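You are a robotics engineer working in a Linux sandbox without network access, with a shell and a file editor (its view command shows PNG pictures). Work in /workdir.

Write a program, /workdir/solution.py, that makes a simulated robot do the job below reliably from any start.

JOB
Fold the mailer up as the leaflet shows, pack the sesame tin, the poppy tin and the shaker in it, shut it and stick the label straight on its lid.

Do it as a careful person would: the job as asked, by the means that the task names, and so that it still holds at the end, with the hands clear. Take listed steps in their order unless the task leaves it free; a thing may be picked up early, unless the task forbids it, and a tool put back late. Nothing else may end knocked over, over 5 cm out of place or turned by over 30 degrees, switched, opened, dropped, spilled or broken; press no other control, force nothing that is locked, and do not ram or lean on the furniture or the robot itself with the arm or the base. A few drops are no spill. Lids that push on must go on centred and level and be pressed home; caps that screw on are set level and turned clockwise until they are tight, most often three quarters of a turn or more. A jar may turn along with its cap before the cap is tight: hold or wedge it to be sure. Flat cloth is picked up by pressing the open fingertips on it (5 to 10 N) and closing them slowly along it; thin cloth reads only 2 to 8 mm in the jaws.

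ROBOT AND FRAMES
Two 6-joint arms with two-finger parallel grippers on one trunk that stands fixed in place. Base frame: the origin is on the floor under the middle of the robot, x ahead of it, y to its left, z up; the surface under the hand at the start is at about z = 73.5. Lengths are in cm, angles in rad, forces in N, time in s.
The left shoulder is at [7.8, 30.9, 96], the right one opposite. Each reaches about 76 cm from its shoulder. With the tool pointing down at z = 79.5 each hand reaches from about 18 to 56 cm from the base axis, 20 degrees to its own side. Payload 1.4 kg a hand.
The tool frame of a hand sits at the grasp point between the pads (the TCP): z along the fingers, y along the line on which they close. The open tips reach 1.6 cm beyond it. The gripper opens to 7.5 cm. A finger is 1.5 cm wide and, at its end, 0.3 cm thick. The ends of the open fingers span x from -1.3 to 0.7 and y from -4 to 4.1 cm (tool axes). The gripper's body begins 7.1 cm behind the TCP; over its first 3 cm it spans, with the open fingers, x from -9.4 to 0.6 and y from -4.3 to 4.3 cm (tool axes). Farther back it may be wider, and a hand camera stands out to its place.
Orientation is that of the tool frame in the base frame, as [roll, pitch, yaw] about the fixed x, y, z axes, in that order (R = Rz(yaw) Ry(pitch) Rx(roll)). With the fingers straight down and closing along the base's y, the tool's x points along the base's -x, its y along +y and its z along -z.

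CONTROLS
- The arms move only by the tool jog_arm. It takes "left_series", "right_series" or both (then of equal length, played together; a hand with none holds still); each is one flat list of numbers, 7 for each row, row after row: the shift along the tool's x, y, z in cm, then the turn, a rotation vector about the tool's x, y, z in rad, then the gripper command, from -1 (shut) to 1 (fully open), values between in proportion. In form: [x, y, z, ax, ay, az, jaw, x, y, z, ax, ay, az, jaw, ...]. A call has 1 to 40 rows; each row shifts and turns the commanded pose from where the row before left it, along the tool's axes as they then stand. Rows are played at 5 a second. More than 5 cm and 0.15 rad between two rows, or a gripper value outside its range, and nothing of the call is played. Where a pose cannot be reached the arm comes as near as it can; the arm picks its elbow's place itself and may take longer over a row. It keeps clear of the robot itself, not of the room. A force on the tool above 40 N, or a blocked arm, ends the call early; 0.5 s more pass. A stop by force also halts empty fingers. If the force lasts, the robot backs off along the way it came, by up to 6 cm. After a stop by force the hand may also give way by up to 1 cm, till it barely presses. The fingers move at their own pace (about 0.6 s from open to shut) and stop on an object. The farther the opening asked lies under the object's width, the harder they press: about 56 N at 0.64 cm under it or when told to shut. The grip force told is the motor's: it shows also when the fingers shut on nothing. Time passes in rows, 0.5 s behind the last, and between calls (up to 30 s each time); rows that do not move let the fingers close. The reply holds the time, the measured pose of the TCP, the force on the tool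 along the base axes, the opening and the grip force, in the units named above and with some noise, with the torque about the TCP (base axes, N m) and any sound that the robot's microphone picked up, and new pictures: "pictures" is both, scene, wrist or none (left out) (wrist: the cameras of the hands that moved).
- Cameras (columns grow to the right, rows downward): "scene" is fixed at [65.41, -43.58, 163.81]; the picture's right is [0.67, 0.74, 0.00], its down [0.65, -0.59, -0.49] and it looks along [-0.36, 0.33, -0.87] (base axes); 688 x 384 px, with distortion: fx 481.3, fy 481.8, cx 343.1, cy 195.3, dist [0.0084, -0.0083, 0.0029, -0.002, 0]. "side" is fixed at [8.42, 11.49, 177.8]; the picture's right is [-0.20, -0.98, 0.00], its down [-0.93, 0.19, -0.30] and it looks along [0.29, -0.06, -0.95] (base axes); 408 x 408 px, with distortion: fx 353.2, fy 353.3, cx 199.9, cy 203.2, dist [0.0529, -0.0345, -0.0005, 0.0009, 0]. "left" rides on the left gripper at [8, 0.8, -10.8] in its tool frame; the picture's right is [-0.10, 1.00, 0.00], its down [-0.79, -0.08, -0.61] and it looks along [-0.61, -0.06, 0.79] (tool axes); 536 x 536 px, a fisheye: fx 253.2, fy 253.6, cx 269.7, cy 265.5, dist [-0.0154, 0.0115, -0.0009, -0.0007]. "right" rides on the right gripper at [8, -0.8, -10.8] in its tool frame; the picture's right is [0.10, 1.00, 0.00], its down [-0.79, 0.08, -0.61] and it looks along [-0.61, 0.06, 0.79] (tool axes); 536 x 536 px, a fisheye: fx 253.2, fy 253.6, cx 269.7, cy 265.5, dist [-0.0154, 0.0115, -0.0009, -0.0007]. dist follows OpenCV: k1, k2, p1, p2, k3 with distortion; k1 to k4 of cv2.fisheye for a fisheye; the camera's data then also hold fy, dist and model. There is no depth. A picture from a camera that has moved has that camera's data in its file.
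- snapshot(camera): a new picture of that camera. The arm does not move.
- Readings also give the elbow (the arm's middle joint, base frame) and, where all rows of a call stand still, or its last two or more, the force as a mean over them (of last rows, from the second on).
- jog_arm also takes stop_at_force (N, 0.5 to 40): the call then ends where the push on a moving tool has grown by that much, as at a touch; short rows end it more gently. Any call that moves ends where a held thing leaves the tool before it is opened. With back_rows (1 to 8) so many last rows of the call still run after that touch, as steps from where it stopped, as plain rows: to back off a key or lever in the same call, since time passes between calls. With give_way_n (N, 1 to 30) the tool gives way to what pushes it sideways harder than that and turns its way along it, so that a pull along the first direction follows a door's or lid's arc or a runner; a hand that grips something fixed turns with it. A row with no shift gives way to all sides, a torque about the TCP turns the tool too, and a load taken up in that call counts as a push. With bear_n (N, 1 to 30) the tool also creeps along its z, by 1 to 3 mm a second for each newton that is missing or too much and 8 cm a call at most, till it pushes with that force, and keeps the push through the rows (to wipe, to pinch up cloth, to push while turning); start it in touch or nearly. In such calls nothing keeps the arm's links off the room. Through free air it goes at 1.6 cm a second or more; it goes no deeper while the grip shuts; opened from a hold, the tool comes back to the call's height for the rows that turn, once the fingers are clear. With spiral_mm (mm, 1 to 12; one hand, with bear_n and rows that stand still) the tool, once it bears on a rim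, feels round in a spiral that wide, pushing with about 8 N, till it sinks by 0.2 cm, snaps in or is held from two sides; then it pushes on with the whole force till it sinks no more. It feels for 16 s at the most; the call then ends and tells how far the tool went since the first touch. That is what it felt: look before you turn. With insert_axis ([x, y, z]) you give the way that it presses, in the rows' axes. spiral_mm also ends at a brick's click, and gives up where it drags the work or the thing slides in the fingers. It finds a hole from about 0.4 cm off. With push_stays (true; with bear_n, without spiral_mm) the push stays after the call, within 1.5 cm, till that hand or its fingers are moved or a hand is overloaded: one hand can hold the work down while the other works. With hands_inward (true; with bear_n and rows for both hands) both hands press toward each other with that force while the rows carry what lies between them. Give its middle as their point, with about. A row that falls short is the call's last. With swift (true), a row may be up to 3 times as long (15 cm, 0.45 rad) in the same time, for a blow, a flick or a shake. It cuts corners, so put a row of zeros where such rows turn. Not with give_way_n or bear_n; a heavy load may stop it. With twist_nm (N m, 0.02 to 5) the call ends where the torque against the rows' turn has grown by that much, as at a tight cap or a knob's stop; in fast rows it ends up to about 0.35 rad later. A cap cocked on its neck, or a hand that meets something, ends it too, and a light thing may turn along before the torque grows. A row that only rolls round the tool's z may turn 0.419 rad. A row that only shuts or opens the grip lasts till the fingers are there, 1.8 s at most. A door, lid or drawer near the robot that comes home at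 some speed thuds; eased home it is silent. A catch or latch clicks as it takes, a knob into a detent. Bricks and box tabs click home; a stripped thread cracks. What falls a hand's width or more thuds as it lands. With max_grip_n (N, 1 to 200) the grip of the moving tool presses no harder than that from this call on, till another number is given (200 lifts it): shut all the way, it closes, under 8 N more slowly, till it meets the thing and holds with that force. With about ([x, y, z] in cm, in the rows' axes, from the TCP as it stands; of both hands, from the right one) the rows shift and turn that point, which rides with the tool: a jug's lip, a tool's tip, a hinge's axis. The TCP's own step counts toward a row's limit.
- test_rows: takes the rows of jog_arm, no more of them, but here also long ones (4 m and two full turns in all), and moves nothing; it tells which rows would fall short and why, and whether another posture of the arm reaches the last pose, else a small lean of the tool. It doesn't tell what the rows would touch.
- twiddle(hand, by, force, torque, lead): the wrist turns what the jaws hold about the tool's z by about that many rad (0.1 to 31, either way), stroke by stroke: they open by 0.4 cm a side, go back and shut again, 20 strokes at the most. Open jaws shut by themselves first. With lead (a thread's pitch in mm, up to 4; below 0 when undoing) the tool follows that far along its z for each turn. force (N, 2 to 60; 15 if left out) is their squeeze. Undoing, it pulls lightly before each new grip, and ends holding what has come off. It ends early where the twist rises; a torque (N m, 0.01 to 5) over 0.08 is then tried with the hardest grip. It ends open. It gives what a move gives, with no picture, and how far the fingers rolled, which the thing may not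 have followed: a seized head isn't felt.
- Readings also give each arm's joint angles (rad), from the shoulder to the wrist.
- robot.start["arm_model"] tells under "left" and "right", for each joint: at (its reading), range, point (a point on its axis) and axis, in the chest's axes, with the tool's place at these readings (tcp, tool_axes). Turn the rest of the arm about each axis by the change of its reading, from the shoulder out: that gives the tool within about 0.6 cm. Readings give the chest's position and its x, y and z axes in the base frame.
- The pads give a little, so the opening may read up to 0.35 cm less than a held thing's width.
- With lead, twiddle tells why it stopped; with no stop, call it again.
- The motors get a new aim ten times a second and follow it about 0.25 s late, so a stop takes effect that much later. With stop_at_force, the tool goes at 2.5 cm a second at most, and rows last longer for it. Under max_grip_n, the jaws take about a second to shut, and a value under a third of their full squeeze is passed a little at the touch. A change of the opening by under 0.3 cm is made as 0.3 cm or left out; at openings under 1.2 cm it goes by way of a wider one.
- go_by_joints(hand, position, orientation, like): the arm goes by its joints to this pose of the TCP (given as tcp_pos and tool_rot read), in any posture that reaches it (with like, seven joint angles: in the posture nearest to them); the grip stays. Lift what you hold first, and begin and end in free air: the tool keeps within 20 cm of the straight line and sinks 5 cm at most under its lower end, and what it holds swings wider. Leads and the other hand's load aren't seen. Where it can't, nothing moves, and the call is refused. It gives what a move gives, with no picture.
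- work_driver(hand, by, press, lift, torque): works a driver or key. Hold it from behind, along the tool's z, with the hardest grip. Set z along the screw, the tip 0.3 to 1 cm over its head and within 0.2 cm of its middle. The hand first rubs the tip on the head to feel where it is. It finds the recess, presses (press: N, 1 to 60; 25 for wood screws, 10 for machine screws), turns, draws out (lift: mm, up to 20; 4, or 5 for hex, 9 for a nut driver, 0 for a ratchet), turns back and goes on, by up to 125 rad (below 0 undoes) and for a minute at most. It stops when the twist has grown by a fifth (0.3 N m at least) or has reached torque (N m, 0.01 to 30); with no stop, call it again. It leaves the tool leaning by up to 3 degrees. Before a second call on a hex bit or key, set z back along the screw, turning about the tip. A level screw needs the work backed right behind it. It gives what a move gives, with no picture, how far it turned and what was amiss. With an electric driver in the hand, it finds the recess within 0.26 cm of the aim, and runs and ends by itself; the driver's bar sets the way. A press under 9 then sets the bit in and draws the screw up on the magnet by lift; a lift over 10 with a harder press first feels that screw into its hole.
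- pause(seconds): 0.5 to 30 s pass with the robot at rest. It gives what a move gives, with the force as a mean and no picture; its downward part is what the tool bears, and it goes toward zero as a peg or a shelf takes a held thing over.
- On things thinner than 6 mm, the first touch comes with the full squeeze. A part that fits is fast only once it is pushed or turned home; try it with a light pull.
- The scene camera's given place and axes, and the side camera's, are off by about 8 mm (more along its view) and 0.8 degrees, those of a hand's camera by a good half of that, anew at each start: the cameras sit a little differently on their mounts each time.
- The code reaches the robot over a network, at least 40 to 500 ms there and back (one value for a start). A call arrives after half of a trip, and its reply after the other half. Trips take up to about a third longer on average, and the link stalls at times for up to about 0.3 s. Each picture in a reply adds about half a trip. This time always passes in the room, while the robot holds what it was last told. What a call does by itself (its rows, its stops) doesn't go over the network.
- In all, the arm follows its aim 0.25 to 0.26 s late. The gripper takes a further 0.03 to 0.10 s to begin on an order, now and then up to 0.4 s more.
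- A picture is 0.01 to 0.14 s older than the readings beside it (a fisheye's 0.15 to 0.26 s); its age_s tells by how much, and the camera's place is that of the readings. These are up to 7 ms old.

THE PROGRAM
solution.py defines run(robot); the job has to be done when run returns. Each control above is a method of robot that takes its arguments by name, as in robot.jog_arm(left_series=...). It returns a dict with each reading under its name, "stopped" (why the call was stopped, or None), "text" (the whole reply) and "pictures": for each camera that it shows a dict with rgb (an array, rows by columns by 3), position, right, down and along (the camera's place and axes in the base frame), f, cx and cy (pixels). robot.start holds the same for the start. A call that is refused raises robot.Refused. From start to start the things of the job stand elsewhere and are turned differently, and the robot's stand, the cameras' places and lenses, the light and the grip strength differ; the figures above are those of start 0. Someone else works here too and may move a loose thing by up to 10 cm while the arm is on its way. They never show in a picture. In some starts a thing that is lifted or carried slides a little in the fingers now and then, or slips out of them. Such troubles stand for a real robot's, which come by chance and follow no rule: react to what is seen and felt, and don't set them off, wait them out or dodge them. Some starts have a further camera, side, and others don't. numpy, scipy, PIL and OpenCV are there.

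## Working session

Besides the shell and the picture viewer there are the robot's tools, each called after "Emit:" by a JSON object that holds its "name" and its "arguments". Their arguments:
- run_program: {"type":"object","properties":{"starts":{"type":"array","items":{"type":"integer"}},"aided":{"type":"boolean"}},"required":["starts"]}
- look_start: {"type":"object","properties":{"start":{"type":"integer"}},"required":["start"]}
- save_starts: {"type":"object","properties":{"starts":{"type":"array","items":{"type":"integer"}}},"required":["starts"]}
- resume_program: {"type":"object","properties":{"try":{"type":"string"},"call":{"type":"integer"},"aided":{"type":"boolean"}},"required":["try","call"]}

Start 0 reads:
time: 0.0
left_tcp_pos: [27.76, 43.99, 99.14]
left_tool_rot: [3.131, 0.003, -3.14]
left_wrist_force: [0.3, -0.2, 0.1]
left_ft_torque: [0.05, 0.02, 0.03]
left_width: 7.49
left_grasp_force: 0.1
left_joint angles: [-0.487, 0.087, 0.0, 1.689, 1.358, 1.578, -0.485]
left_elbow: [9.79, 32.0, 122.31]
right_tcp_pos: [27.62, -18.83, 102.36]
right_tool_rot: [3.135, 0.004, 3.14]
right_wrist_force: [0.2, 0.2, -0.4]
right_ft_torque: [0.04, -0.03, 0.01]
right_width: 7.49
right_grasp_force: 0.0
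right_joint angles: [0.401, 0.049, 0.0, 1.6, 1.485, 1.566, 0.403]
right_elbow: [8.99, -28.7, 122.41]
chest position: [0.01, -0.0, 96.01]
chest axes: [[1.0, 0.0, 0.0], [0.0, 1.0, 0.0], [0.0, 0.0, 1.0]]
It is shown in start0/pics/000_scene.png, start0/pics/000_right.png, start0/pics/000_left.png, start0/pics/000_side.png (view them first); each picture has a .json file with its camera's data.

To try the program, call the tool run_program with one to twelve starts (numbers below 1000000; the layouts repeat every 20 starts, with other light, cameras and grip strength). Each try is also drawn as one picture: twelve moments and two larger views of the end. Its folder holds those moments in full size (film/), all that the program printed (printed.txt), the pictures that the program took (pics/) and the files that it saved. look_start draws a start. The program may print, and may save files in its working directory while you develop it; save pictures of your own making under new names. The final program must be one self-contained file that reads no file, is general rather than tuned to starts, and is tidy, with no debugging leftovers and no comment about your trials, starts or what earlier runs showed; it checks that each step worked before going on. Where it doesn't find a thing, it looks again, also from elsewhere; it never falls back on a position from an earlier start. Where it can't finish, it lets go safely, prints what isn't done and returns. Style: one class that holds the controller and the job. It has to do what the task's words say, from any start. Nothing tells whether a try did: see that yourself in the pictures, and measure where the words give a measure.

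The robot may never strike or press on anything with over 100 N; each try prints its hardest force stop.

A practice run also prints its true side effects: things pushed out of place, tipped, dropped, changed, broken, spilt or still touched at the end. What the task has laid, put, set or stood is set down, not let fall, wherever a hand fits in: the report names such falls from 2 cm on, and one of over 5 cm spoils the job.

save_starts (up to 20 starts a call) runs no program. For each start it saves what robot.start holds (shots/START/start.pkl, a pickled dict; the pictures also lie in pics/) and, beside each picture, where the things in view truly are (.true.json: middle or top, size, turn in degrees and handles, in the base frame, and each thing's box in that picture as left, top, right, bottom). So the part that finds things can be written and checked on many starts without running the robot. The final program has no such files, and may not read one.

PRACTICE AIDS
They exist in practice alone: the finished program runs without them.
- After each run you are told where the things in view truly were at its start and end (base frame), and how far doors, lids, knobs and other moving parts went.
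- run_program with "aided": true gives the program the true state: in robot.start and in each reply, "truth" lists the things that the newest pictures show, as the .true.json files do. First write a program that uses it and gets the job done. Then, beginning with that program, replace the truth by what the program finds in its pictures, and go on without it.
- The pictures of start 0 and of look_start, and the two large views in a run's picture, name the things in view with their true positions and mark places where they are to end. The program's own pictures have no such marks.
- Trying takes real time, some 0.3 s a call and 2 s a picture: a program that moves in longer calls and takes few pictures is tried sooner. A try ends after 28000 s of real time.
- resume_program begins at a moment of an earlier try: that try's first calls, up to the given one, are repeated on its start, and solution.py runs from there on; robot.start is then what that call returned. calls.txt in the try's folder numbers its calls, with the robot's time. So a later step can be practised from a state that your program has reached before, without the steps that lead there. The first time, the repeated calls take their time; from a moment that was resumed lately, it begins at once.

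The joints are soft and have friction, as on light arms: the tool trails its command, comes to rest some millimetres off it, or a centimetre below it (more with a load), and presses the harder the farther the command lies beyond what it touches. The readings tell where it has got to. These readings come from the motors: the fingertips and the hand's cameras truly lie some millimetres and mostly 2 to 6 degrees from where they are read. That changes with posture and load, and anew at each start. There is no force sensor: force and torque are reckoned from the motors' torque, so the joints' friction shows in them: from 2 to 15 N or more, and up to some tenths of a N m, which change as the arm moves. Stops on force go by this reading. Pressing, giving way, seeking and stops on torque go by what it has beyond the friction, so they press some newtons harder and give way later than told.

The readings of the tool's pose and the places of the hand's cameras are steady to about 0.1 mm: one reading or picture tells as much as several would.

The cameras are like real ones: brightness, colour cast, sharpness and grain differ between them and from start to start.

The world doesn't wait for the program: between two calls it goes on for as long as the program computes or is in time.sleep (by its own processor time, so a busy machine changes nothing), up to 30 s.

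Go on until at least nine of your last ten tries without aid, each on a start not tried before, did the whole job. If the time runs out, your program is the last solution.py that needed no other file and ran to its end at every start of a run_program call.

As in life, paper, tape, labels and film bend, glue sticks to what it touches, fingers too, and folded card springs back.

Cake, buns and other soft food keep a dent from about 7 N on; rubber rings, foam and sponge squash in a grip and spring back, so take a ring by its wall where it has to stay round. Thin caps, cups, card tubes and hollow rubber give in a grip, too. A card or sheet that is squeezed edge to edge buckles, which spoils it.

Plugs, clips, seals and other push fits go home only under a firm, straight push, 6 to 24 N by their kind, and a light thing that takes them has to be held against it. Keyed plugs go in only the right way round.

```bash
cd /workdir; ls -laR . | head -50; cat start0/pics/*.json; nproc; free -g; python3 -c "import cv2,numpy,scipy;print(cv2.__version__,numpy.__version__,scipy.__version__)"
```

```text
.:
total 16
drwxr-xr-x  4 agent agent 4096 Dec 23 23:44 .
drwxr-xr-x 22 root  root  4096 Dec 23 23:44 ..
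drwxr-xr-x  2 agent agent 4096 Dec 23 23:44 pics
drwxr-xr-x  3 agent agent 4096 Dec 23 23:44 start0

./pics:
total 8
drwxr-xr-x 2 agent agent 4096 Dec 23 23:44 .
drwxr-xr-x 4 agent agent 4096 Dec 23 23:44 ..

./start0:
total 12
drwxr-xr-x 3 agent agent 4096 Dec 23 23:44 .
drwxr-xr-x 4 agent agent 4096 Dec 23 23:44 ..
drwxr-xr-x 2 agent agent 4096 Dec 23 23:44 pics

./start0/pics:
total 1536
drwxr-xr-x 2 agent agent   4096 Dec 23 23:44 .
drwxr-xr-x 3 agent agent   4096 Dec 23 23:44 ..
-rw-r--r-- 1 agent agent    274 Jan  1  1970 000_left.json
-rw-r--r-- 1 agent agent 444884 Jan  1  1970 000_left.png
-rw-r--r-- 1 agent agent    274 Jan  1  1970 000_right.json
-rw-r--r-- 1 agent agent 416910 Jan  1  1970 000_right.png
-rw-r--r-- 1 agent agent    273 Jan  1  1970 000_scene.json
-rw-r--r-- 1 agent agent 417203 Jan  1  1970 000_scene.png
-rw-r--r-- 1 agent agent    274 Jan  1  1970 000_side.json
-rw-r--r-- 1 agent agent 264489 Jan  1  1970 000_side.png
{"position": [19.8, 44.69, 109.94], "right": [0.0959, 0.9953, 0.0117], "down": [0.7849, -0.0828, 0.6141], "along": [0.6122, -0.0497, -0.7892], "f": 253.2, "cx": 269.7, "cy": 265.5, "fy": 253.6, "dist": [-0.0154, 0.0115, -0.0009, -0.0007], "model": "fisheye", "age_s": 0.211}{"position": [19.62, -19.56, 113.0], "right": [-0.0949, 0.9955, 0.0077], "down": [0.7855, 0.0702, 0.6148], "along": [0.6115, 0.0644, -0.7886], "f": 253.2, "cx": 269.7, "cy": 265.5, "fy": 253.6, "dist": [-0.0154, 0.0115, -0.0009, -0.0007], "model": "fisheye", "age_s": 0.184}{"position": [65.41, -43.58, 163.81], "right": [0.6699, 0.7424, 0.0], "down": [0.649, -0.5857, -0.4856], "along": [-0.3605, 0.3253, -0.8742], "f": 481.3, "cx": 343.1, "cy": 195.3, "fy": 481.8, "dist": [0.0084, -0.0083, 0.0029, -0.002, 0], "model": "radial", "age_s": 0.053}{"position": [8.42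, 11.49, 177.8], "right": [-0.2011, -0.9796, 0.0], "down": [-0.9348, 0.1919, -0.2987], "along": [0.2926, -0.0601, -0.9543], "f": 353.2, "cx": 199.9, "cy": 203.2, "fy": 353.3, "dist": [0.0529, -0.0345, -0.0005, 0.0009, 0], "model": "radial", "age_s": 0.105}2
               total        used        free      shared  buff/cache   available
Mem:               3           0           3           0           0           3
Swap:              0           0           0
4.12.0 2.3.5 1.16.1
```

View /workdir/start0/pics/000_scene.png

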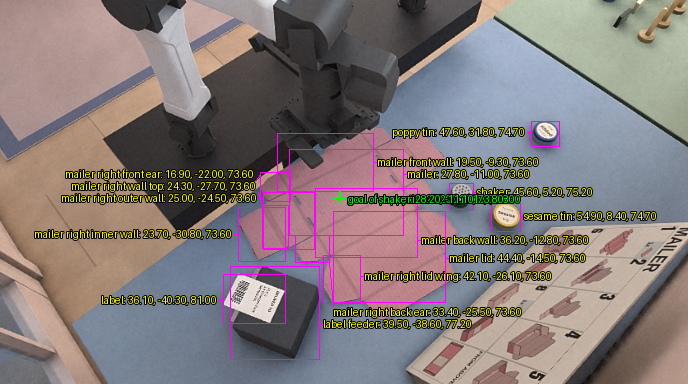

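View /workdir/start0/pics/000_side.png

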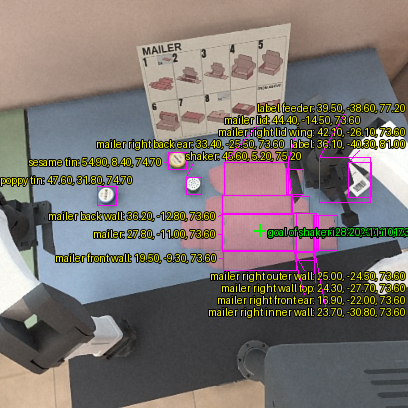

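View /workdir/start0/pics/000_left.png

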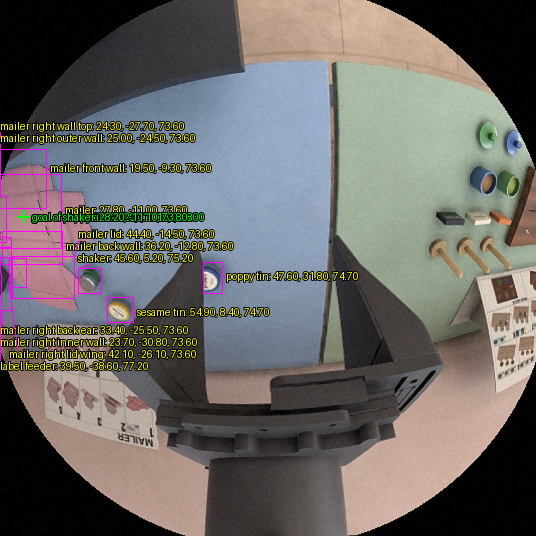

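View /workdir/start0/pics/000_right.png

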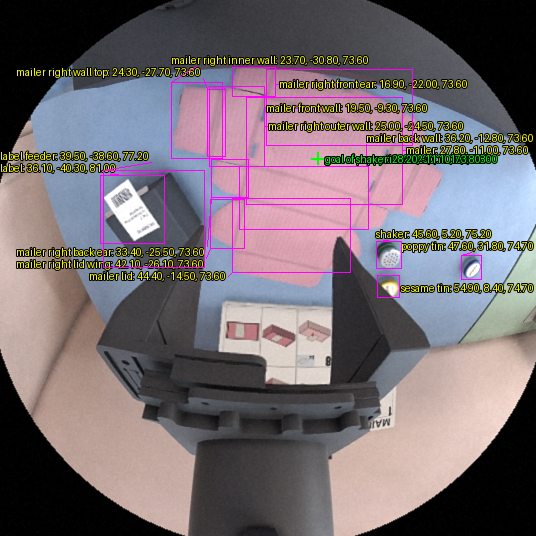

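Emit:
{"name": "save_starts", "arguments": {"starts": [0,1,2,3,4,5,6,7,8,9,10,11,12,13,14,15,16,17,18,19]}}

```text
shots/0: start.pkl, pics/000_scene.true.json, pics/000_right.true.json, pics/000_left.true.json, pics/000_side.true.json
shots/1: start.pkl, pics/000_scene.true.json, pics/000_right.true.json, pics/000_left.true.json, pics/000_side.true.json
shots/2: start.pkl, pics/000_scene.true.json, pics/000_right.true.json, pics/000_left.true.json, pics/000_side.true.json
shots/3: start.pkl, pics/000_scene.true.json, pics/000_right.true.json, pics/000_left.true.json, pics/000_side.true.json
shots/4: start.pkl, pics/000_scene.true.json, pics/000_right.true.json, pics/000_left.true.json, pics/000_side.true.json
shots/5: start.pkl, pics/000_scene.true.json, pics/000_right.true.json, pics/000_left.true.json, pics/000_side.true.json
shots/6: start.pkl, pics/000_scene.true.json, pics/000_right.true.json, pics/000_left.true.json, pics/000_side.true.json
shots/7: start.pkl, pics/000_scene.true.json, pics/000_right.true.json, pics/000_left.true.json, pics/000_side.true.json
shots/8: start.pkl, pics/000_scene.true.json, pics/000_right.true.json, pics/000_left.true.json, pics/000_side.true.json
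shots/9: start.pkl, pics/000_scene.true.json, pics/000_right.true.json, pics/000_left.true.json, pics/000_side.true.json
shots/10: start.pkl, pics/000_scene.true.json, pics/000_right.true.json, pics/000_left.true.json, pics/000_side.true.json
shots/11: start.pkl, pics/000_scene.true.json, pics/000_right.true.json, pics/000_left.true.json, pics/000_side.true.json
shots/12: start.pkl, pics/000_scene.true.json, pics/000_right.true.json, pics/000_left.true.json, pics/000_side.true.json
shots/13: start.pkl, pics/000_scene.true.json, pics/000_right.true.json, pics/000_left.true.json, pics/000_side.true.json
shots/14: start.pkl, pics/000_scene.true.json, pics/000_right.true.json, pics/000_left.true.json, pics/000_side.true.json
shots/15: start.pkl, pics/000_scene.true.json, pics/000_right.true.json, pics/000_left.true.json, pics/000_side.true.json
shots/16: start.pkl, pics/000_scene.true.json, pics/000_right.true.json, pics/000_left.true.json, pics/000_side.true.json
shots/17: start.pkl, pics/000_scene.true.json, pics/000_right.true.json, pics/000_left.true.json, pics/000_side.true.json
shots/18: start.pkl, pics/000_scene.true.json, pics/000_right.true.json, pics/000_left.true.json, pics/000_side.true.json
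shots/19: start.pkl, pics/000_scene.true.json, pics/000_right.true.json, pics/000_left.true.json, pics/000_side.true.json
```

```bash
cd /workdir; ls shots/0 shots/0/pics; cat shots/0/pics/000_scene.true.json; echo; python3 -c "
import pickle
d=pickle.load(open('shots/0/start.pkl','rb'))
for k,v in d.items():
    if k=='pictures':
        for c,p in v.items(): print(c,{a:(b if a!='rgb' else b.shape) for a,b in p.items()})
    else: print(k,':',v)
"
```

```text
shots/0:
pics
start.pkl

shots/0/pics:
000_left.json
000_left.png
000_left.true.json
000_right.json
000_right.png
000_right.true.json
000_scene.json
000_scene.png
000_scene.true.json
000_side.json
000_side.png
000_side.true.json
{"time_s": 0.0, "things": [{"name": "mailer", "centre": [27.8, -11.0, 73.6], "size": [21.6, 11.3, 0.3], "yaw": -102.0, "tilt": 0, "foot_top_z": [73.5, 73.8], "box": [289, 149, 403, 235]}, {"name": "sesame tin", "centre": [54.9, 8.4, 74.7], "size": [5.4, 5.4, 2.4], "yaw": 28.0, "tilt": 0, "foot_top_z": [73.5, 75.9], "box": [491, 203, 520, 231]}, {"name": "mailer inside", "top": [28.2, -11.1, 73.8], "size": [17.2, 8.6], "yaw": -102.0}, {"name": "poppy tin", "centre": [47.6, 31.8, 74.7], "size": [5.4, 5.4, 2.4], "yaw": 169.0, "tilt": 0, "foot_top_z": [73.5, 75.9], "box": [531, 121, 559, 146]}, {"name": "shaker", "centre": [45.6, 5.2, 75.2], "size": [4.4, 4.4, 3.4], "yaw": -57.0, "tilt": 0, "foot_top_z": [73.5, 76.9], "box": [449, 183, 473, 209]}, {"name": "label", "centre": [36.1, -40.3, 81.0], "size": [6.0, 9.0, 0.0], "yaw": -63.0, "tilt": 0, "foot_top_z": [80.9, 81.1], "box": [223, 274, 285, 323]}, {"name": "mailer right outer wall", "centre": [25.0, -24.5, 73.6], "moves": "turns", "axis": [-0.98, 0.21, 0.0], "pivot": [25.6, -21.6, 73.6], "now": 0.0, "shut_open": [90.0, 0.0], "box": [263,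 192, 314, 249]}, {"name": "mailer right back ear", "centre": [33.4, -25.5, 73.6], "handles": [[32.6, -27.3, 73.6]], "moves": "turns", "axis": [-0.98, 0.21, 0.0], "pivot": [34.1, -23.1, 73.6], "now": 0.0, "shut_open": [90.0, 0.0], "box": [295, 235, 329, 262]}, {"name": "mailer right wall top", "centre": [24.3, -27.7, 73.6], "moves": "turns", "axis": [-0.98, 0.21, 0.0], "pivot": [24.4, -27.3, 73.6], "now": 0.0, "shut_open": [90.0, 0.0], "box": [262, 205, 288, 248]}, {"name": "mailer back wall", "centre": [36.2, -12.8, 73.6], "moves": "turns", "axis": [-0.21, -0.98, 0.0], "pivot": [33.3, -12.2, 73.6], "now": -0.0, "shut_open": [90.0, 0.0], "box": [315, 188, 417, 257]}, {"name": "mailer right front ear", "centre": [16.9, -22.0, 73.6], "handles": [[16.9, -24.0, 73.6]], "moves": "turns", "axis": [-0.98, 0.21, 0.0], "pivot": [17.2, -19.5, 73.6], "now": -0.0, "shut_open": [90.0, 0.0], "box": [260, 172, 290, 201]}, {"name": "mailer right inner wall", "centre": [23.7, -30.8, 73.6], "handles": [[23.3, -32.8, 73.6]], "moves": "turns", "axis": [-0.98, 0.21, 0.0], "pivot": [24.3, -28.0, 73.6], "now": 0.0, "shut_open": [90.0, 0.0], "box": [238, 207, 285, 261]}, {"name": "mailer front wall", "centre": [19.5, -9.3, 73.6], "moves": "turns", "axis": [0.21, 0.98, 0.0], "pivot": [22.3, -9.9, 73.6], "now": 0.0, "shut_open": [90.0, 0.0], "box": [277, 133, 373, 191]}, {"name": "mailer right lid wing", "centre": [42.1, -26.1, 73.6], "handles": [[42.8, -28.3, 73.6]], "moves": "turns", "axis": [-0.98, 0.21, 0.0], "pivot": [42.2, -24.0, 73.6], "now": 0.0, "shut_open": [90.0, 0.0], "box": [323, 255, 360, 303]}, {"name": "mailer lid", "centre": [44.4, -14.5, 73.6], "moves": "turns", "axis": [-0.21, -0.98, 0.0], "pivot": [39.0, -13.4, 73.6], "now": -0.0, "shut_open": [90.0, 0.0], "box": [333, 211, 445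, 302]}, {"name": "label feeder", "centre": [39.5, -38.6, 77.2], "size": [12.0, 11.8, 7.5], "yaw": -63.0, "tilt": 0, "foot_top_z": [73.5, 81.0], "box": [230, 266, 319, 359]}]}
stopped : None
text : time: 0.0
left_tcp_pos: [27.76, 43.99, 99.14]
left_tool_rot: [3.131, 0.003, -3.14]
left_wrist_force: [0.3, -0.2, 0.1]
left_ft_torque: [0.05, 0.02, 0.03]
left_width: 7.49
left_grasp_force: 0.1
left_joint angles: [-0.487, 0.087, 0.0, 1.689, 1.358, 1.578, -0.485]
left_elbow: [9.79, 32.0, 122.31]
right_tcp_pos: [27.62, -18.83, 102.36]
right_tool_rot: [3.135, 0.004, 3.14]
right_wrist_force: [0.2, 0.2, -0.4]
right_ft_torque: [0.04, -0.03, 0.01]
right_width: 7.49
right_grasp_force: 0.0
right_joint angles: [0.401, 0.049, 0.0, 1.6, 1.485, 1.566, 0.403]
right_elbow: [8.99, -28.7, 122.41]
chest position: [0.01, -0.0, 96.01]
chest axes: [[1.0, 0.0, 0.0], [0.0, 1.0, 0.0], [0.0, 0.0, 1.0]]
time : 0.0
left_tcp_pos : [27.76, 43.99, 99.14]
left_tool_rot : [3.131, 0.003, -3.14]
left_wrist_force : [0.3, -0.2, 0.1]
left_ft_torque : [0.05, 0.02, 0.03]
left_width : 7.49
left_grasp_force : 0.1
left_joint angles : [-0.487, 0.087, 0.0, 1.689, 1.358, 1.578, -0.485]
left_elbow : [9.79, 32.0, 122.31]
right_tcp_pos : [27.62, -18.83, 102.36]
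right_tool_rot : [3.135, 0.004, 3.14]
right_wrist_force : [0.2, 0.2, -0.4]
right_ft_torque : [0.04, -0.03, 0.01]
right_width : 7.49
right_grasp_force : 0.0
right_joint angles : [0.401, 0.049, 0.0, 1.6, 1.485, 1.566, 0.403]
right_elbow : [8.99, -28.7, 122.41]
chest position : [0.01, -0.0, 96.01]
chest axes : [[1.0, 0.0, 0.0], [0.0, 1.0, 0.0], [0.0, 0.0, 1.0]]
scene {'position': array([ 65.41, -43.58, 163.81]), 'right': array([0.6699, 0.7424, 0.    ]), 'down': array([ 0.649 , -0.5857, -0.4856]), 'along': array([-0.3605,  0.3253, -0.8742]), 'f': 481.3, 'cx': 343.1, 'cy': 195.3, 'fy': 481.8, 'dist': array([ 0.0084, -0.0083,  0.0029, -0.002 ,  0.    ]), 'model': 'radial', 'age_s': 0.053, 'rgb': (384, 688, 3)}
right {'position': array([ 19.62, -19.56, 113.  ]), 'right': array([-0.0949,  0.9955,  0.0077]), 'down': array([0.7855, 0.0702, 0.6148]), 'along': array([ 0.6115,  0.0644, -0.7886]), 'f': 253.2, 'cx': 269.7, 'cy': 265.5, 'fy': 253.6, 'dist': array([-0.0154,  0.0115, -0.0009, -0.0007]), 'model': 'fisheye', 'age_s': 0.184, 'rgb': (536, 536, 3)}
left {'position': array([ 19.8 ,  44.69, 109.94]), 'right': array([0.0959, 0.9953, 0.0117]), 'down': array([ 0.7849, -0.0828,  0.6141]), 'along': array([ 0.6122, -0.0497, -0.7892]), 'f': 253.2, 'cx': 269.7, 'cy': 265.5, 'fy': 253.6, 'dist': array([-0.0154,  0.0115, -0.0009, -0.0007]), 'model': 'fisheye', 'age_s': 0.211, 'rgb': (536, 536, 3)}
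side {'position': array([  8.42,  11.49, 177.8 ]), 'right': array([-0.2011, -0.9796,  0.    ]), 'down': array([-0.9348,  0.1919, -0.2987]), 'along': array([ 0.2926, -0.0601, -0.9543]), 'f': 353.2, 'cx': 199.9, 'cy': 203.2, 'fy': 353.3, 'dist': array([ 0.0529, -0.0345, -0.0005,  0.0009,  0.    ]), 'model': 'radial', 'age_s': 0.105, 'rgb': (408, 408, 3)}
arm_model : {'left': {'at': [-0.4873, 0.08657, 0.0, 1.6893, 1.35734, 1.57848, -0.48485], 'range': [[-2.58309, 3.01942], [-1.53589, 2.05949], [0.0, 0.0], [0.03491, 3.05433], [-1.53589, 1.53589], [0.03491, 3.10669], [-2.05949, 2.05949]], 'point': [[6.0, 30.0, -4.09], [7.77, 30.93, 0.0], [7.77, 30.93, 0.0], [9.78, 32.0, 26.3], [32.06, 43.81, 27.19], [35.6, 45.69, 19.82], [32.13, 43.87, 16.26]], 'axis': [[0.0, 0.0, -1.0], [-0.4682, 0.8836, 0.0], [0.0, 0.0, 0.0], [-0.4682, 0.8836, 0.0], [-0.4682, 0.8836, 0.0], [0.8836, 0.4682, 0.0084], [-0.0039, -0.0107, 0.9999]], 'slides': [False, False, False, False, False, False, False], 'tcp': [27.78, 44.0, 3.14], 'tool_axes': [[-1.0, -0.0025, -0.0039], [-0.0025, 0.9999, 0.0107], [0.0039, 0.0107, -0.9999]]}, 'right': {'at': [0.40195, 0.04922, 0.0, 1.60134, 1.48562, 1.56521, 0.40369], 'range': [[-2.58309, 3.01942], [-1.53589, 2.05949], [0.0, 0.0], [0.03491, 3.05433], [-1.53589, 1.53589], [0.03491, 3.10669], [-2.05949, 2.05949]], 'point': [[6.0, -30.0, -4.09], [7.84, -29.22, 0.0], [7.84, -29.22, 0.0], [9.04, -28.71, 26.37], [31.95, -18.97, 30.4], [35.62, -17.41, 23.02], [32.0, -18.93, 19.47]], 'axis': [[0.0, 0.0, 1.0], [-0.3912, 0.9203, 0.0], [0.0, 0.0, 0.0], [-0.3912, 0.9203, 0.0], [-0.3912, 0.9203, 0.0], [-0.9203, -0.3912, -0.0054], [0.0028, 0.0073, -1.0]], 'slides': [False, False, False, False, False, False, False], 'tcp': [27.64, -18.82, 6.36], 'tool_axes': [[-1.0, 0.0017, -0.0028], [0.0017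, 1.0, 0.0073], [0.0028, 0.0073, -1.0]]}}
```

```bash
cd /workdir; mkdir -p dev; cat > dev/truth.py <<'E'
import json,glob,pickle,numpy as np
def truth(s):
    T={}
    for f in sorted(glob.glob(f'/workdir/shots/{s}/pics/*.true.json')):
        for t in json.load(open(f))['things']:
            T.setdefault(t['name'],t)
    return T
def start(s): return pickle.load(open(f'/workdir/shots/{s}/start.pkl','rb'))
E
cd dev; python3 -c "
from truth import *
for k,t in truth(0).items(): print({a:b for a,b in t.items() if a!='box'})
for s in range(20):
    T=truth(s); d=start(s)
    print(s, [k for k in ('scene','side') if k in d], d['left_tcp_pos'], d['right_tcp_pos'], d['chest position'],d['scene']['position'])
    for k,t in T.items():
        if 'moves' not in t: print('    ',k,t.get('centre',t.get('top')),t['size'],t['yaw'],t.get('tilt'))
"
python3 -c "
from PIL import Image
for c in ('scene','side','right','left'):
    im=Image.open(f'/workdir/shots/0/pics/000_{c}.png'); im.resize((im.width*2,im.height*2),Image.LANCZOS).save(f'/workdir/dev/v_{c}.png')
"
```

```text
{'name': 'mailer', 'centre': [27.8, -11.0, 73.6], 'size': [21.6, 11.3, 0.3], 'yaw': -102.0, 'tilt': 0, 'foot_top_z': [73.5, 73.8]}
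{'name': 'sesame tin', 'centre': [54.9, 8.4, 74.7], 'size': [5.4, 5.4, 2.4], 'yaw': 28.0, 'tilt': 0, 'foot_top_z': [73.5, 75.9]}
{'name': 'mailer inside', 'top': [28.2, -11.1, 73.8], 'size': [17.2, 8.6], 'yaw': -102.0}
{'name': 'poppy tin', 'centre': [47.6, 31.8, 74.7], 'size': [5.4, 5.4, 2.4], 'yaw': 169.0, 'tilt': 0, 'foot_top_z': [73.5, 75.9]}
{'name': 'shaker', 'centre': [45.6, 5.2, 75.2], 'size': [4.4, 4.4, 3.4], 'yaw': -57.0, 'tilt': 0, 'foot_top_z': [73.5, 76.9]}
{'name': 'label', 'centre': [36.1, -40.3, 81.0], 'size': [6.0, 9.0, 0.0], 'yaw': -63.0, 'tilt': 0, 'foot_top_z': [80.9, 81.1]}
{'name': 'mailer right outer wall', 'centre': [25.0, -24.5, 73.6], 'moves': 'turns', 'axis': [-0.98, 0.21, 0.0], 'pivot': [25.6, -21.6, 73.6], 'now': 0.0, 'shut_open': [90.0, 0.0]}
{'name': 'mailer right back ear', 'centre': [33.4, -25.5, 73.6], 'handles': [[32.6, -27.3, 73.6]], 'moves': 'turns', 'axis': [-0.98, 0.21, 0.0], 'pivot': [34.1, -23.1, 73.6], 'now': 0.0, 'shut_open': [90.0, 0.0]}
{'name': 'mailer right wall top', 'centre': [24.3, -27.7, 73.6], 'moves': 'turns', 'axis': [-0.98, 0.21, 0.0], 'pivot': [24.4, -27.3, 73.6], 'now': 0.0, 'shut_open': [90.0, 0.0]}
{'name': 'mailer back wall', 'centre': [36.2, -12.8, 73.6], 'moves': 'turns', 'axis': [-0.21, -0.98, 0.0], 'pivot': [33.3, -12.2, 73.6], 'now': -0.0, 'shut_open': [90.0, 0.0]}
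{'name': 'mailer right front ear', 'centre': [16.9, -22.0, 73.6], 'handles': [[16.9, -24.0, 73.6]], 'moves': 'turns', 'axis': [-0.98, 0.21, 0.0], 'pivot': [17.2, -19.5, 73.6], 'now': -0.0, 'shut_open': [90.0, 0.0]}
{'name': 'mailer right inner wall', 'centre': [23.7, -30.8, 73.6], 'handles': [[23.3, -32.8, 73.6]], 'moves': 'turns', 'axis': [-0.98, 0.21, 0.0], 'pivot': [24.3, -28.0, 73.6], 'now': 0.0, 'shut_open': [90.0, 0.0]}
{'name': 'mailer front wall', 'centre': [19.5, -9.3, 73.6], 'moves': 'turns', 'axis': [0.21, 0.98, 0.0], 'pivot': [22.3, -9.9, 73.6], 'now': 0.0, 'shut_open': [90.0, 0.0]}
{'name': 'mailer right lid wing', 'centre': [42.1, -26.1, 73.6], 'handles': [[42.8, -28.3, 73.6]], 'moves': 'turns', 'axis': [-0.98, 0.21, 0.0], 'pivot': [42.2, -24.0, 73.6], 'now': 0.0, 'shut_open': [90.0, 0.0]}
{'name': 'mailer lid', 'centre': [44.4, -14.5, 73.6], 'moves': 'turns', 'axis': [-0.21, -0.98, 0.0], 'pivot': [39.0, -13.4, 73.6], 'now': -0.0, 'shut_open': [90.0, 0.0]}
{'name': 'label feeder', 'centre': [39.5, -38.6, 77.2], 'size': [12.0, 11.8, 7.5], 'yaw': -63.0, 'tilt': 0, 'foot_top_z': [73.5, 81.0]}Traceback (most recent call last):
  File "<string>", line 6, in <module>
    print(s, [k for k in ('scene','side') if k in d], d['left_tcp_pos'], d['right_tcp_pos'], d['chest position'],d['scene']['position'])
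                                                                                                                 ~^^^^^^^^^
KeyError: 'scene'
```

View /workdir/dev/v_scene.png

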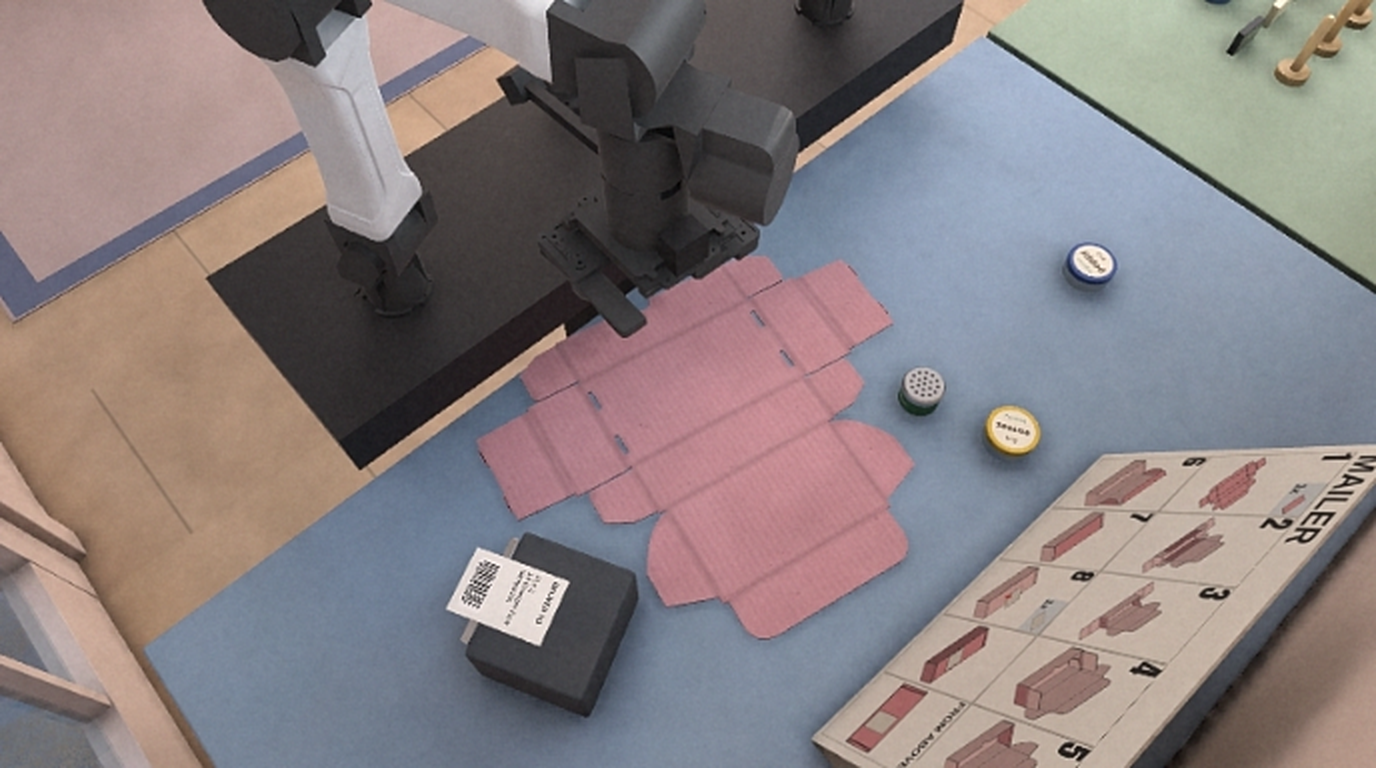

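View /workdir/dev/v_side.png

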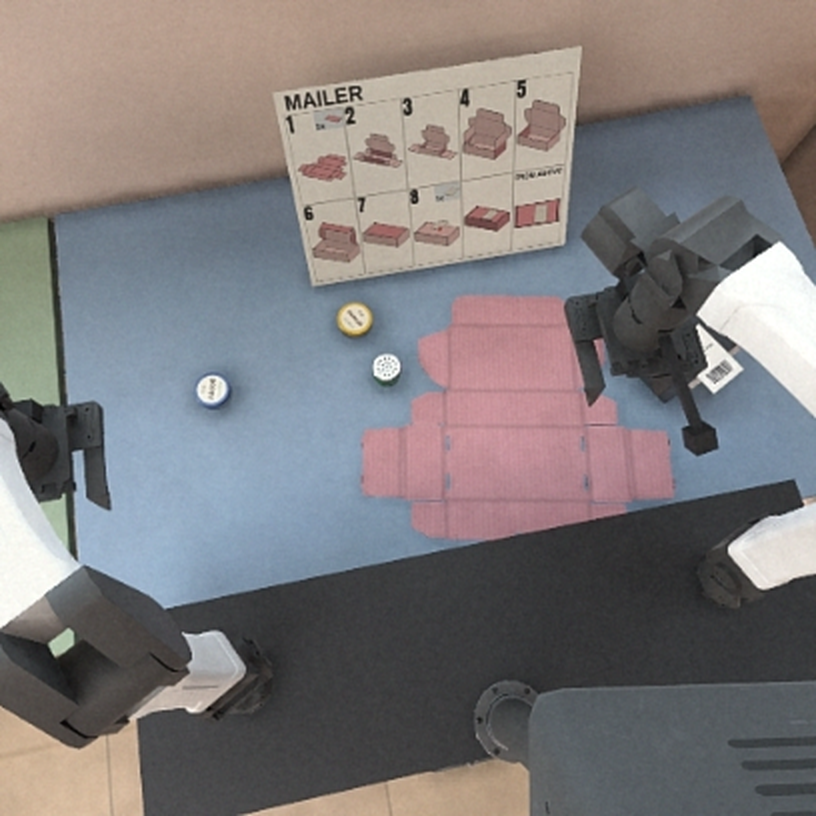

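```bash
cd /workdir/dev; python3 -c "
from truth import *
for s in range(20):
    T=truth(s); d=start(s); P=d['pictures']
    print(s, list(P), d['left_tcp_pos'], d['right_tcp_pos'], d['chest position'],P['scene']['position'])
    print('    ',' | '.join(f\"{k} {t.get('centre',t.get('top'))} {t['size']} {t['yaw']}\" for k,t in T.items() if 'moves' not in t))
"
python3 -c "
from PIL import Image
W=Image.new('RGB',(688*3,384*4))
for s in range(12):
    W.paste(Image.open(f'/workdir/shots/{s}/pics/000_scene.png'),((s%3)*688,(s//3)*384))
W.save('/workdir/dev/v.png')
"
```

```text
0 ['scene', 'right', 'left', 'side'] [27.76, 43.99, 99.14] [27.62, -18.83, 102.36] [0.01, -0.0, 96.01] [ 65.41 -43.58 163.81]
     mailer [27.8, -11.0, 73.6] [21.6, 11.3, 0.3] -102.0 | sesame tin [54.9, 8.4, 74.7] [5.4, 5.4, 2.4] 28.0 | mailer inside [28.2, -11.1, 73.8] [17.2, 8.6] -102.0 | poppy tin [47.6, 31.8, 74.7] [5.4, 5.4, 2.4] 169.0 | shaker [45.6, 5.2, 75.2] [4.4, 4.4, 3.4] -57.0 | label [36.1, -40.3, 81.0] [6.0, 9.0, 0.0] -63.0 | label feeder [39.5, -38.6, 77.2] [12.0, 11.8, 7.5] -63.0
1 ['scene', 'right', 'left', 'side'] [36.43, 30.76, 95.01] [27.2, -1.3, 95.05] [0.02, -0.01, 95.99] [ 62.28 106.93 156.71]
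     mailer [25.5, 11.0, 73.6] [21.6, 11.3, 0.3] -90.0 | sesame tin [57.1, 25.4, 74.7] [5.4, 5.4, 2.4] -97.0 | mailer inside [25.9, 11.0, 73.8] [17.2, 8.6] -90.0 | poppy tin [54.5, 40.0, 74.7] [5.4, 5.4, 2.4] 159.0 | shaker [36.0, 33.9, 75.2] [4.4, 4.4, 3.4] 44.0 | label [40.8, -25.2, 81.0] [6.0, 9.0, 0.0] -64.0
2 ['scene', 'right', 'left', 'side'] [32.98, 52.23, 95.09] [30.5, -13.63, 99.73] [0.0, 0.02, 95.98] [ 24.45 -77.08 144.69]
     mailer [41.1, -12.2, 73.6] [21.6, 11.3, 0.3] -61.0 | sesame tin [65.4, 16.0, 74.7] [5.4, 5.4, 2.4] 112.0 | mailer inside [41.4, -12.0, 73.8] [17.2, 8.6] -61.0 | poppy tin [49.6, 25.2, 74.7] [5.4, 5.4, 2.4] -139.0 | shaker [59.8, 31.5, 75.2] [4.4, 4.4, 3.4] -37.0 | label [39.8, -41.1, 81.0] [6.0, 9.0, 0.0] -62.0
3 ['scene', 'right', 'left', 'side'] [30.81, 12.61, 95.09] [31.89, -10.06, 94.85] [-0.03, 0.02, 95.99] [ 18.54  68.25 138.3 ]
     mailer [28.7, -6.7, 73.6] [21.6, 11.3, 0.3] -89.0 | sesame tin [53.0, 17.8, 74.7] [5.4, 5.4, 2.4] 170.0 | mailer inside [29.1, -6.7, 73.8] [17.2, 8.6] -89.0 | poppy tin [34.6, 28.9, 74.7] [5.4, 5.4, 2.4] 106.0 | shaker [47.1, 31.3, 75.2] [4.4, 4.4, 3.4] 161.0 | label [49.4, -38.8, 81.0] [6.0, 9.0, 0.0] -71.0
4 ['scene', 'right', 'left', 'side'] [32.27, 41.3, 98.85] [27.32, -0.38, 95.02] [0.02, 0.0, 96.0] [ 66.9   49.81 161.7 ]
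     mailer [26.8, 7.2, 73.6] [21.6, 11.3, 0.3] -90.0 | sesame tin [35.5, 43.1, 74.7] [5.4, 5.4, 2.4] -73.0 | mailer inside [27.2, 7.2, 73.8] [17.2, 8.6] -90.0 | poppy tin [33.3, 35.1, 74.7] [5.4, 5.4, 2.4] 82.0 | shaker [46.5, 34.9, 75.2] [4.4, 4.4, 3.4] 67.0 | label [34.9, -31.7, 81.0] [6.0, 9.0, 0.0] -63.0
5 ['scene', 'right', 'left', 'side'] [35.0, 18.17, 95.04] [31.53, -10.78, 95.08] [0.01, -0.02, 96.01] [  9.02 -71.55 136.85]
     mailer [32.3, -1.8, 73.6] [21.6, 11.3, 0.3] -77.0 | sesame tin [45.0, 27.4, 74.7] [5.4, 5.4, 2.4] -148.0 | mailer inside [32.7, -1.8, 73.8] [17.2, 8.6] -77.0 | poppy tin [63.5, 28.3, 74.7] [5.4, 5.4, 2.4] 36.0 | shaker [34.2, 27.5, 75.2] [4.4, 4.4, 3.4] 104.0 | label [45.4, -32.3, 81.0] [6.0, 9.0, 0.0] -105.0
6 ['scene', 'right', 'left', 'side'] [31.83, 23.35, 98.01] [27.04, -2.92, 95.05] [0.01, -0.01, 96.0] [ 43.63  93.69 169.96]
     mailer [22.5, 0.3, 73.6] [21.6, 11.3, 0.3] -87.0 | sesame tin [51.1, 24.9, 74.7] [5.4, 5.4, 2.4] 3.0 | mailer inside [22.9, 0.3, 73.8] [17.2, 8.6] -87.0 | poppy tin [40.0, 24.0, 74.7] [5.4, 5.4, 2.4] 164.0 | shaker [36.5, 38.8, 75.2] [4.4, 4.4, 3.4] 117.0 | label [32.5, -34.8, 81.0] [6.0, 9.0, 0.0] -61.0
7 ['scene', 'right', 'left', 'side'] [34.4, 18.76, 95.03] [30.81, -12.98, 95.05] [0.01, -0.01, 96.0] [ 14.9   97.52 152.49]
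     mailer [28.1, -4.4, 73.6] [21.6, 11.3, 0.3] -114.0 | sesame tin [63.5, 10.9, 74.7] [5.4, 5.4, 2.4] 111.0 | mailer inside [28.4, -4.5, 73.8] [17.2, 8.6] -114.0 | poppy tin [34.5, 29.2, 74.7] [5.4, 5.4, 2.4] 3.0 | shaker [50.5, 25.3, 75.2] [4.4, 4.4, 3.4] 51.0 | label [47.5, -36.8, 81.0] [6.0, 9.0, 0.0] -83.0
8 ['scene', 'right', 'left', 'side'] [36.78, 22.93, 95.03] [26.67, -6.89, 100.43] [0.02, -0.01, 96.0] [ 13.54 101.09 159.08]
     mailer [32.3, 1.7, 73.6] [21.6, 11.3, 0.3] -110.0 | sesame tin [34.6, 33.0, 74.7] [5.4, 5.4, 2.4] 116.0 | mailer inside [32.7, 1.6, 73.8] [17.2, 8.6] -110.0 | poppy tin [53.1, 24.3, 74.7] [5.4, 5.4, 2.4] -133.0 | shaker [46.4, 34.4, 75.2] [4.4, 4.4, 3.4] 132.0 | label [42.8, -35.0, 81.0] [6.0, 9.0, 0.0] -120.0
9 ['scene', 'right', 'left', 'side'] [28.74, 17.32, 98.83] [31.56, -9.9, 95.08] [-0.02, -0.0, 95.99] [ 11.97 -73.32 143.5 ]
     mailer [29.0, -1.5, 73.6] [21.6, 11.3, 0.3] -127.0 | sesame tin [36.8, 38.8, 74.7] [5.4, 5.4, 2.4] 52.0 | mailer inside [29.3, -1.7, 73.8] [17.2, 8.6] -127.0 | poppy tin [51.8, 8.1, 74.7] [5.4, 5.4, 2.4] 168.0 | shaker [46.5, 31.3, 75.2] [4.4, 4.4, 3.4] -143.0 | label [33.8, -39.5, 81.0] [6.0, 9.0, 0.0] -91.0
10 ['scene', 'right', 'left', 'side'] [26.47, 46.04, 99.76] [34.47, -19.25, 95.04] [-0.01, 0.01, 96.01] [ 11.02  48.78 167.18]
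     mailer [35.1, -11.0, 73.6] [21.6, 11.3, 0.3] -76.0 | sesame tin [51.0, 29.3, 74.7] [5.4, 5.4, 2.4] -170.0 | mailer inside [35.5, -10.9, 73.8] [17.2, 8.6] -76.0 | poppy tin [57.1, 15.7, 74.7] [5.4, 5.4, 2.4] 38.0 | shaker [40.4, 22.3, 75.2] [4.4, 4.4, 3.4] -137.0 | label [35.4, -40.6, 81.0] [6.0, 9.0, 0.0] -105.0 | label feeder [39.1, -41.6, 77.2] [12.0, 11.8, 7.5] -105.0
11 ['scene', 'right', 'left', 'side'] [38.11, 28.08, 94.96] [27.28, -2.2, 95.05] [0.01, 0.0, 96.01] [ 46.85  83.28 184.29]
     mailer [24.5, 4.5, 73.6] [21.6, 11.3, 0.3] -80.0 | sesame tin [56.9, 20.2, 74.7] [5.4, 5.4, 2.4] 72.0 | mailer inside [24.9, 4.5, 73.8] [17.2, 8.6] -80.0 | poppy tin [43.6, 28.6, 74.7] [5.4, 5.4, 2.4] 134.0 | shaker [30.5, 40.1, 75.2] [4.4, 4.4, 3.4] -170.0 | label [38.5, -21.4, 81.0] [6.0, 9.0, 0.0] -128.0
12 ['scene', 'right', 'left', 'side'] [33.41, 21.13, 99.43] [26.44, -6.53, 97.82] [-0.01, 0.0, 96.0] [  7.39 -65.93 141.08]
     mailer [32.6, -5.9, 73.6] [21.6, 11.3, 0.3] -124.0 | sesame tin [39.4, 32.4, 74.7] [5.4, 5.4, 2.4] -75.0 | mailer inside [33.0, -6.1, 73.8] [17.2, 8.6] -124.0 | poppy tin [51.9, 33.0, 74.7] [5.4, 5.4, 2.4] 64.0 | shaker [50.1, 16.4, 75.2] [4.4, 4.4, 3.4] 139.0 | label [50.9, -33.4, 81.0] [6.0, 9.0, 0.0] -121.0
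13 ['scene', 'right', 'left', 'side'] [38.24, 27.06, 95.0] [26.78, -6.47, 99.5] [0.01, -0.0, 96.01] [ 51.47 109.2  155.01]
     mailer [30.4, 0.3, 73.6] [21.6, 11.3, 0.3] -112.0 | sesame tin [33.9, 27.6, 74.7] [5.4, 5.4, 2.4] -176.0 | mailer inside [30.8, 0.1, 73.8] [17.2, 8.6] -112.0 | poppy tin [48.3, 28.4, 74.7] [5.4, 5.4, 2.4] 33.0 | shaker [49.1, 38.8, 75.2] [4.4, 4.4, 3.4] -1.0 | label [31.3, -30.9, 81.0] [6.0, 9.0, 0.0] -106.0
14 ['scene', 'right', 'left', 'side'] [36.5, 25.99, 95.01] [27.23, -2.88, 95.01] [-0.01, 0.01, 95.98] [ 57.34 -57.8  147.49]
     mailer [24.1, 1.3, 73.6] [21.6, 11.3, 0.3] -102.0 | sesame tin [39.5, 25.3, 74.7] [5.4, 5.4, 2.4] -103.0 | mailer inside [24.5, 1.2, 73.8] [17.2, 8.6] -102.0 | poppy tin [42.7, 34.9, 74.7] [5.4, 5.4, 2.4] 168.0 | shaker [55.3, 33.0, 75.2] [4.4, 4.4, 3.4] -76.0 | label [36.8, -28.6, 81.0] [6.0, 9.0, 0.0] -123.0
15 ['scene', 'right', 'left', 'side'] [30.9, 24.59, 97.25] [26.68, -5.11, 100.48] [0.01, 0.0, 95.99] [ 63.86 -62.58 191.43]
     mailer [35.4, 6.1, 73.6] [21.6, 11.3, 0.3] -102.0 | sesame tin [48.6, 30.6, 74.7] [5.4, 5.4, 2.4] 19.0 | mailer inside [35.8, 6.1, 73.8] [17.2, 8.6] -102.0 | poppy tin [61.1, 30.6, 74.7] [5.4, 5.4, 2.4] 165.0 | shaker [65.7, 39.2, 75.2] [4.4, 4.4, 3.4] -172.0 | label [59.0, -25.9, 81.0] [6.0, 9.0, 0.0] -83.0
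16 ['scene', 'right', 'left', 'side'] [35.22, 22.85, 94.93] [25.82, -8.64, 100.24] [0.01, -0.0, 96.01] [ 72.78 -43.21 158.94]
     mailer [28.3, -1.7, 73.6] [21.6, 11.3, 0.3] -89.0 | sesame tin [66.3, 25.2, 74.7] [5.4, 5.4, 2.4] -146.0 | mailer inside [28.7, -1.7, 73.8] [17.2, 8.6] -89.0 | poppy tin [54.9, 18.0, 74.7] [5.4, 5.4, 2.4] -46.0 | shaker [45.6, 27.9, 75.2] [4.4, 4.4, 3.4] 151.0 | label [48.3, -29.9, 81.0] [6.0, 9.0, 0.0] -102.0
17 ['scene', 'right', 'left', 'side'] [26.55, 29.32, 101.93] [27.34, -2.17, 94.98] [-0.02, -0.01, 96.0] [ 10.01  80.67 135.9 ]
     mailer [35.2, 12.8, 73.6] [21.6, 11.3, 0.3] -79.0 | sesame tin [66.7, 27.2, 74.7] [5.4, 5.4, 2.4] -76.0 | mailer inside [35.6, 12.8, 73.8] [17.2, 8.6] -79.0 | poppy tin [70.3, 38.1, 74.7] [5.4, 5.4, 2.4] 177.0 | shaker [47.2, 46.8, 75.2] [4.4, 4.4, 3.4] 51.0 | label [56.1, -16.1, 81.0] [6.0, 9.0, 0.0] -64.0
18 ['scene', 'right', 'left', 'side'] [36.41, 15.63, 95.08] [36.1, -16.1, 95.0] [-0.0, -0.01, 96.0] [ 16.14 -74.64 136.81]
     mailer [31.3, -11.3, 73.6] [21.6, 11.3, 0.3] -85.0 | sesame tin [52.9, 13.5, 74.7] [5.4, 5.4, 2.4] 140.0 | mailer inside [31.7, -11.2, 73.8] [17.2, 8.6] -85.0 | poppy tin [29.3, 16.6, 74.7] [5.4, 5.4, 2.4] -83.0 | shaker [42.8, 26.6, 75.2] [4.4, 4.4, 3.4] -108.0 | label [41.1, -33.5, 81.0] [6.0, 9.0, 0.0] -127.0
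19 ['scene', 'right', 'left', 'side'] [28.55, 27.54, 100.23] [38.95, -41.78, 94.58] [0.0, 0.0, 96.01] [  2.64 -43.98 160.98]
     mailer [37.5, 8.9, 73.6] [21.6, 11.3, 0.3] -76.0 | sesame tin [49.0, 44.3, 74.7] [5.4, 5.4, 2.4] 37.0 | mailer inside [37.9, 9.0, 73.8] [17.2, 8.6] -76.0 | poppy tin [44.7, 33.3, 74.7] [5.4, 5.4, 2.4] 7.0 | shaker [63.6, 32.8, 75.2] [4.4, 4.4, 3.4] 37.0 | label [52.0, -17.6, 81.0] [6.0, 9.0, 0.0] -80.0 | label feeder [55.7, -16.9, 77.2] [12.0, 11.8, 7.5] -80.0
```

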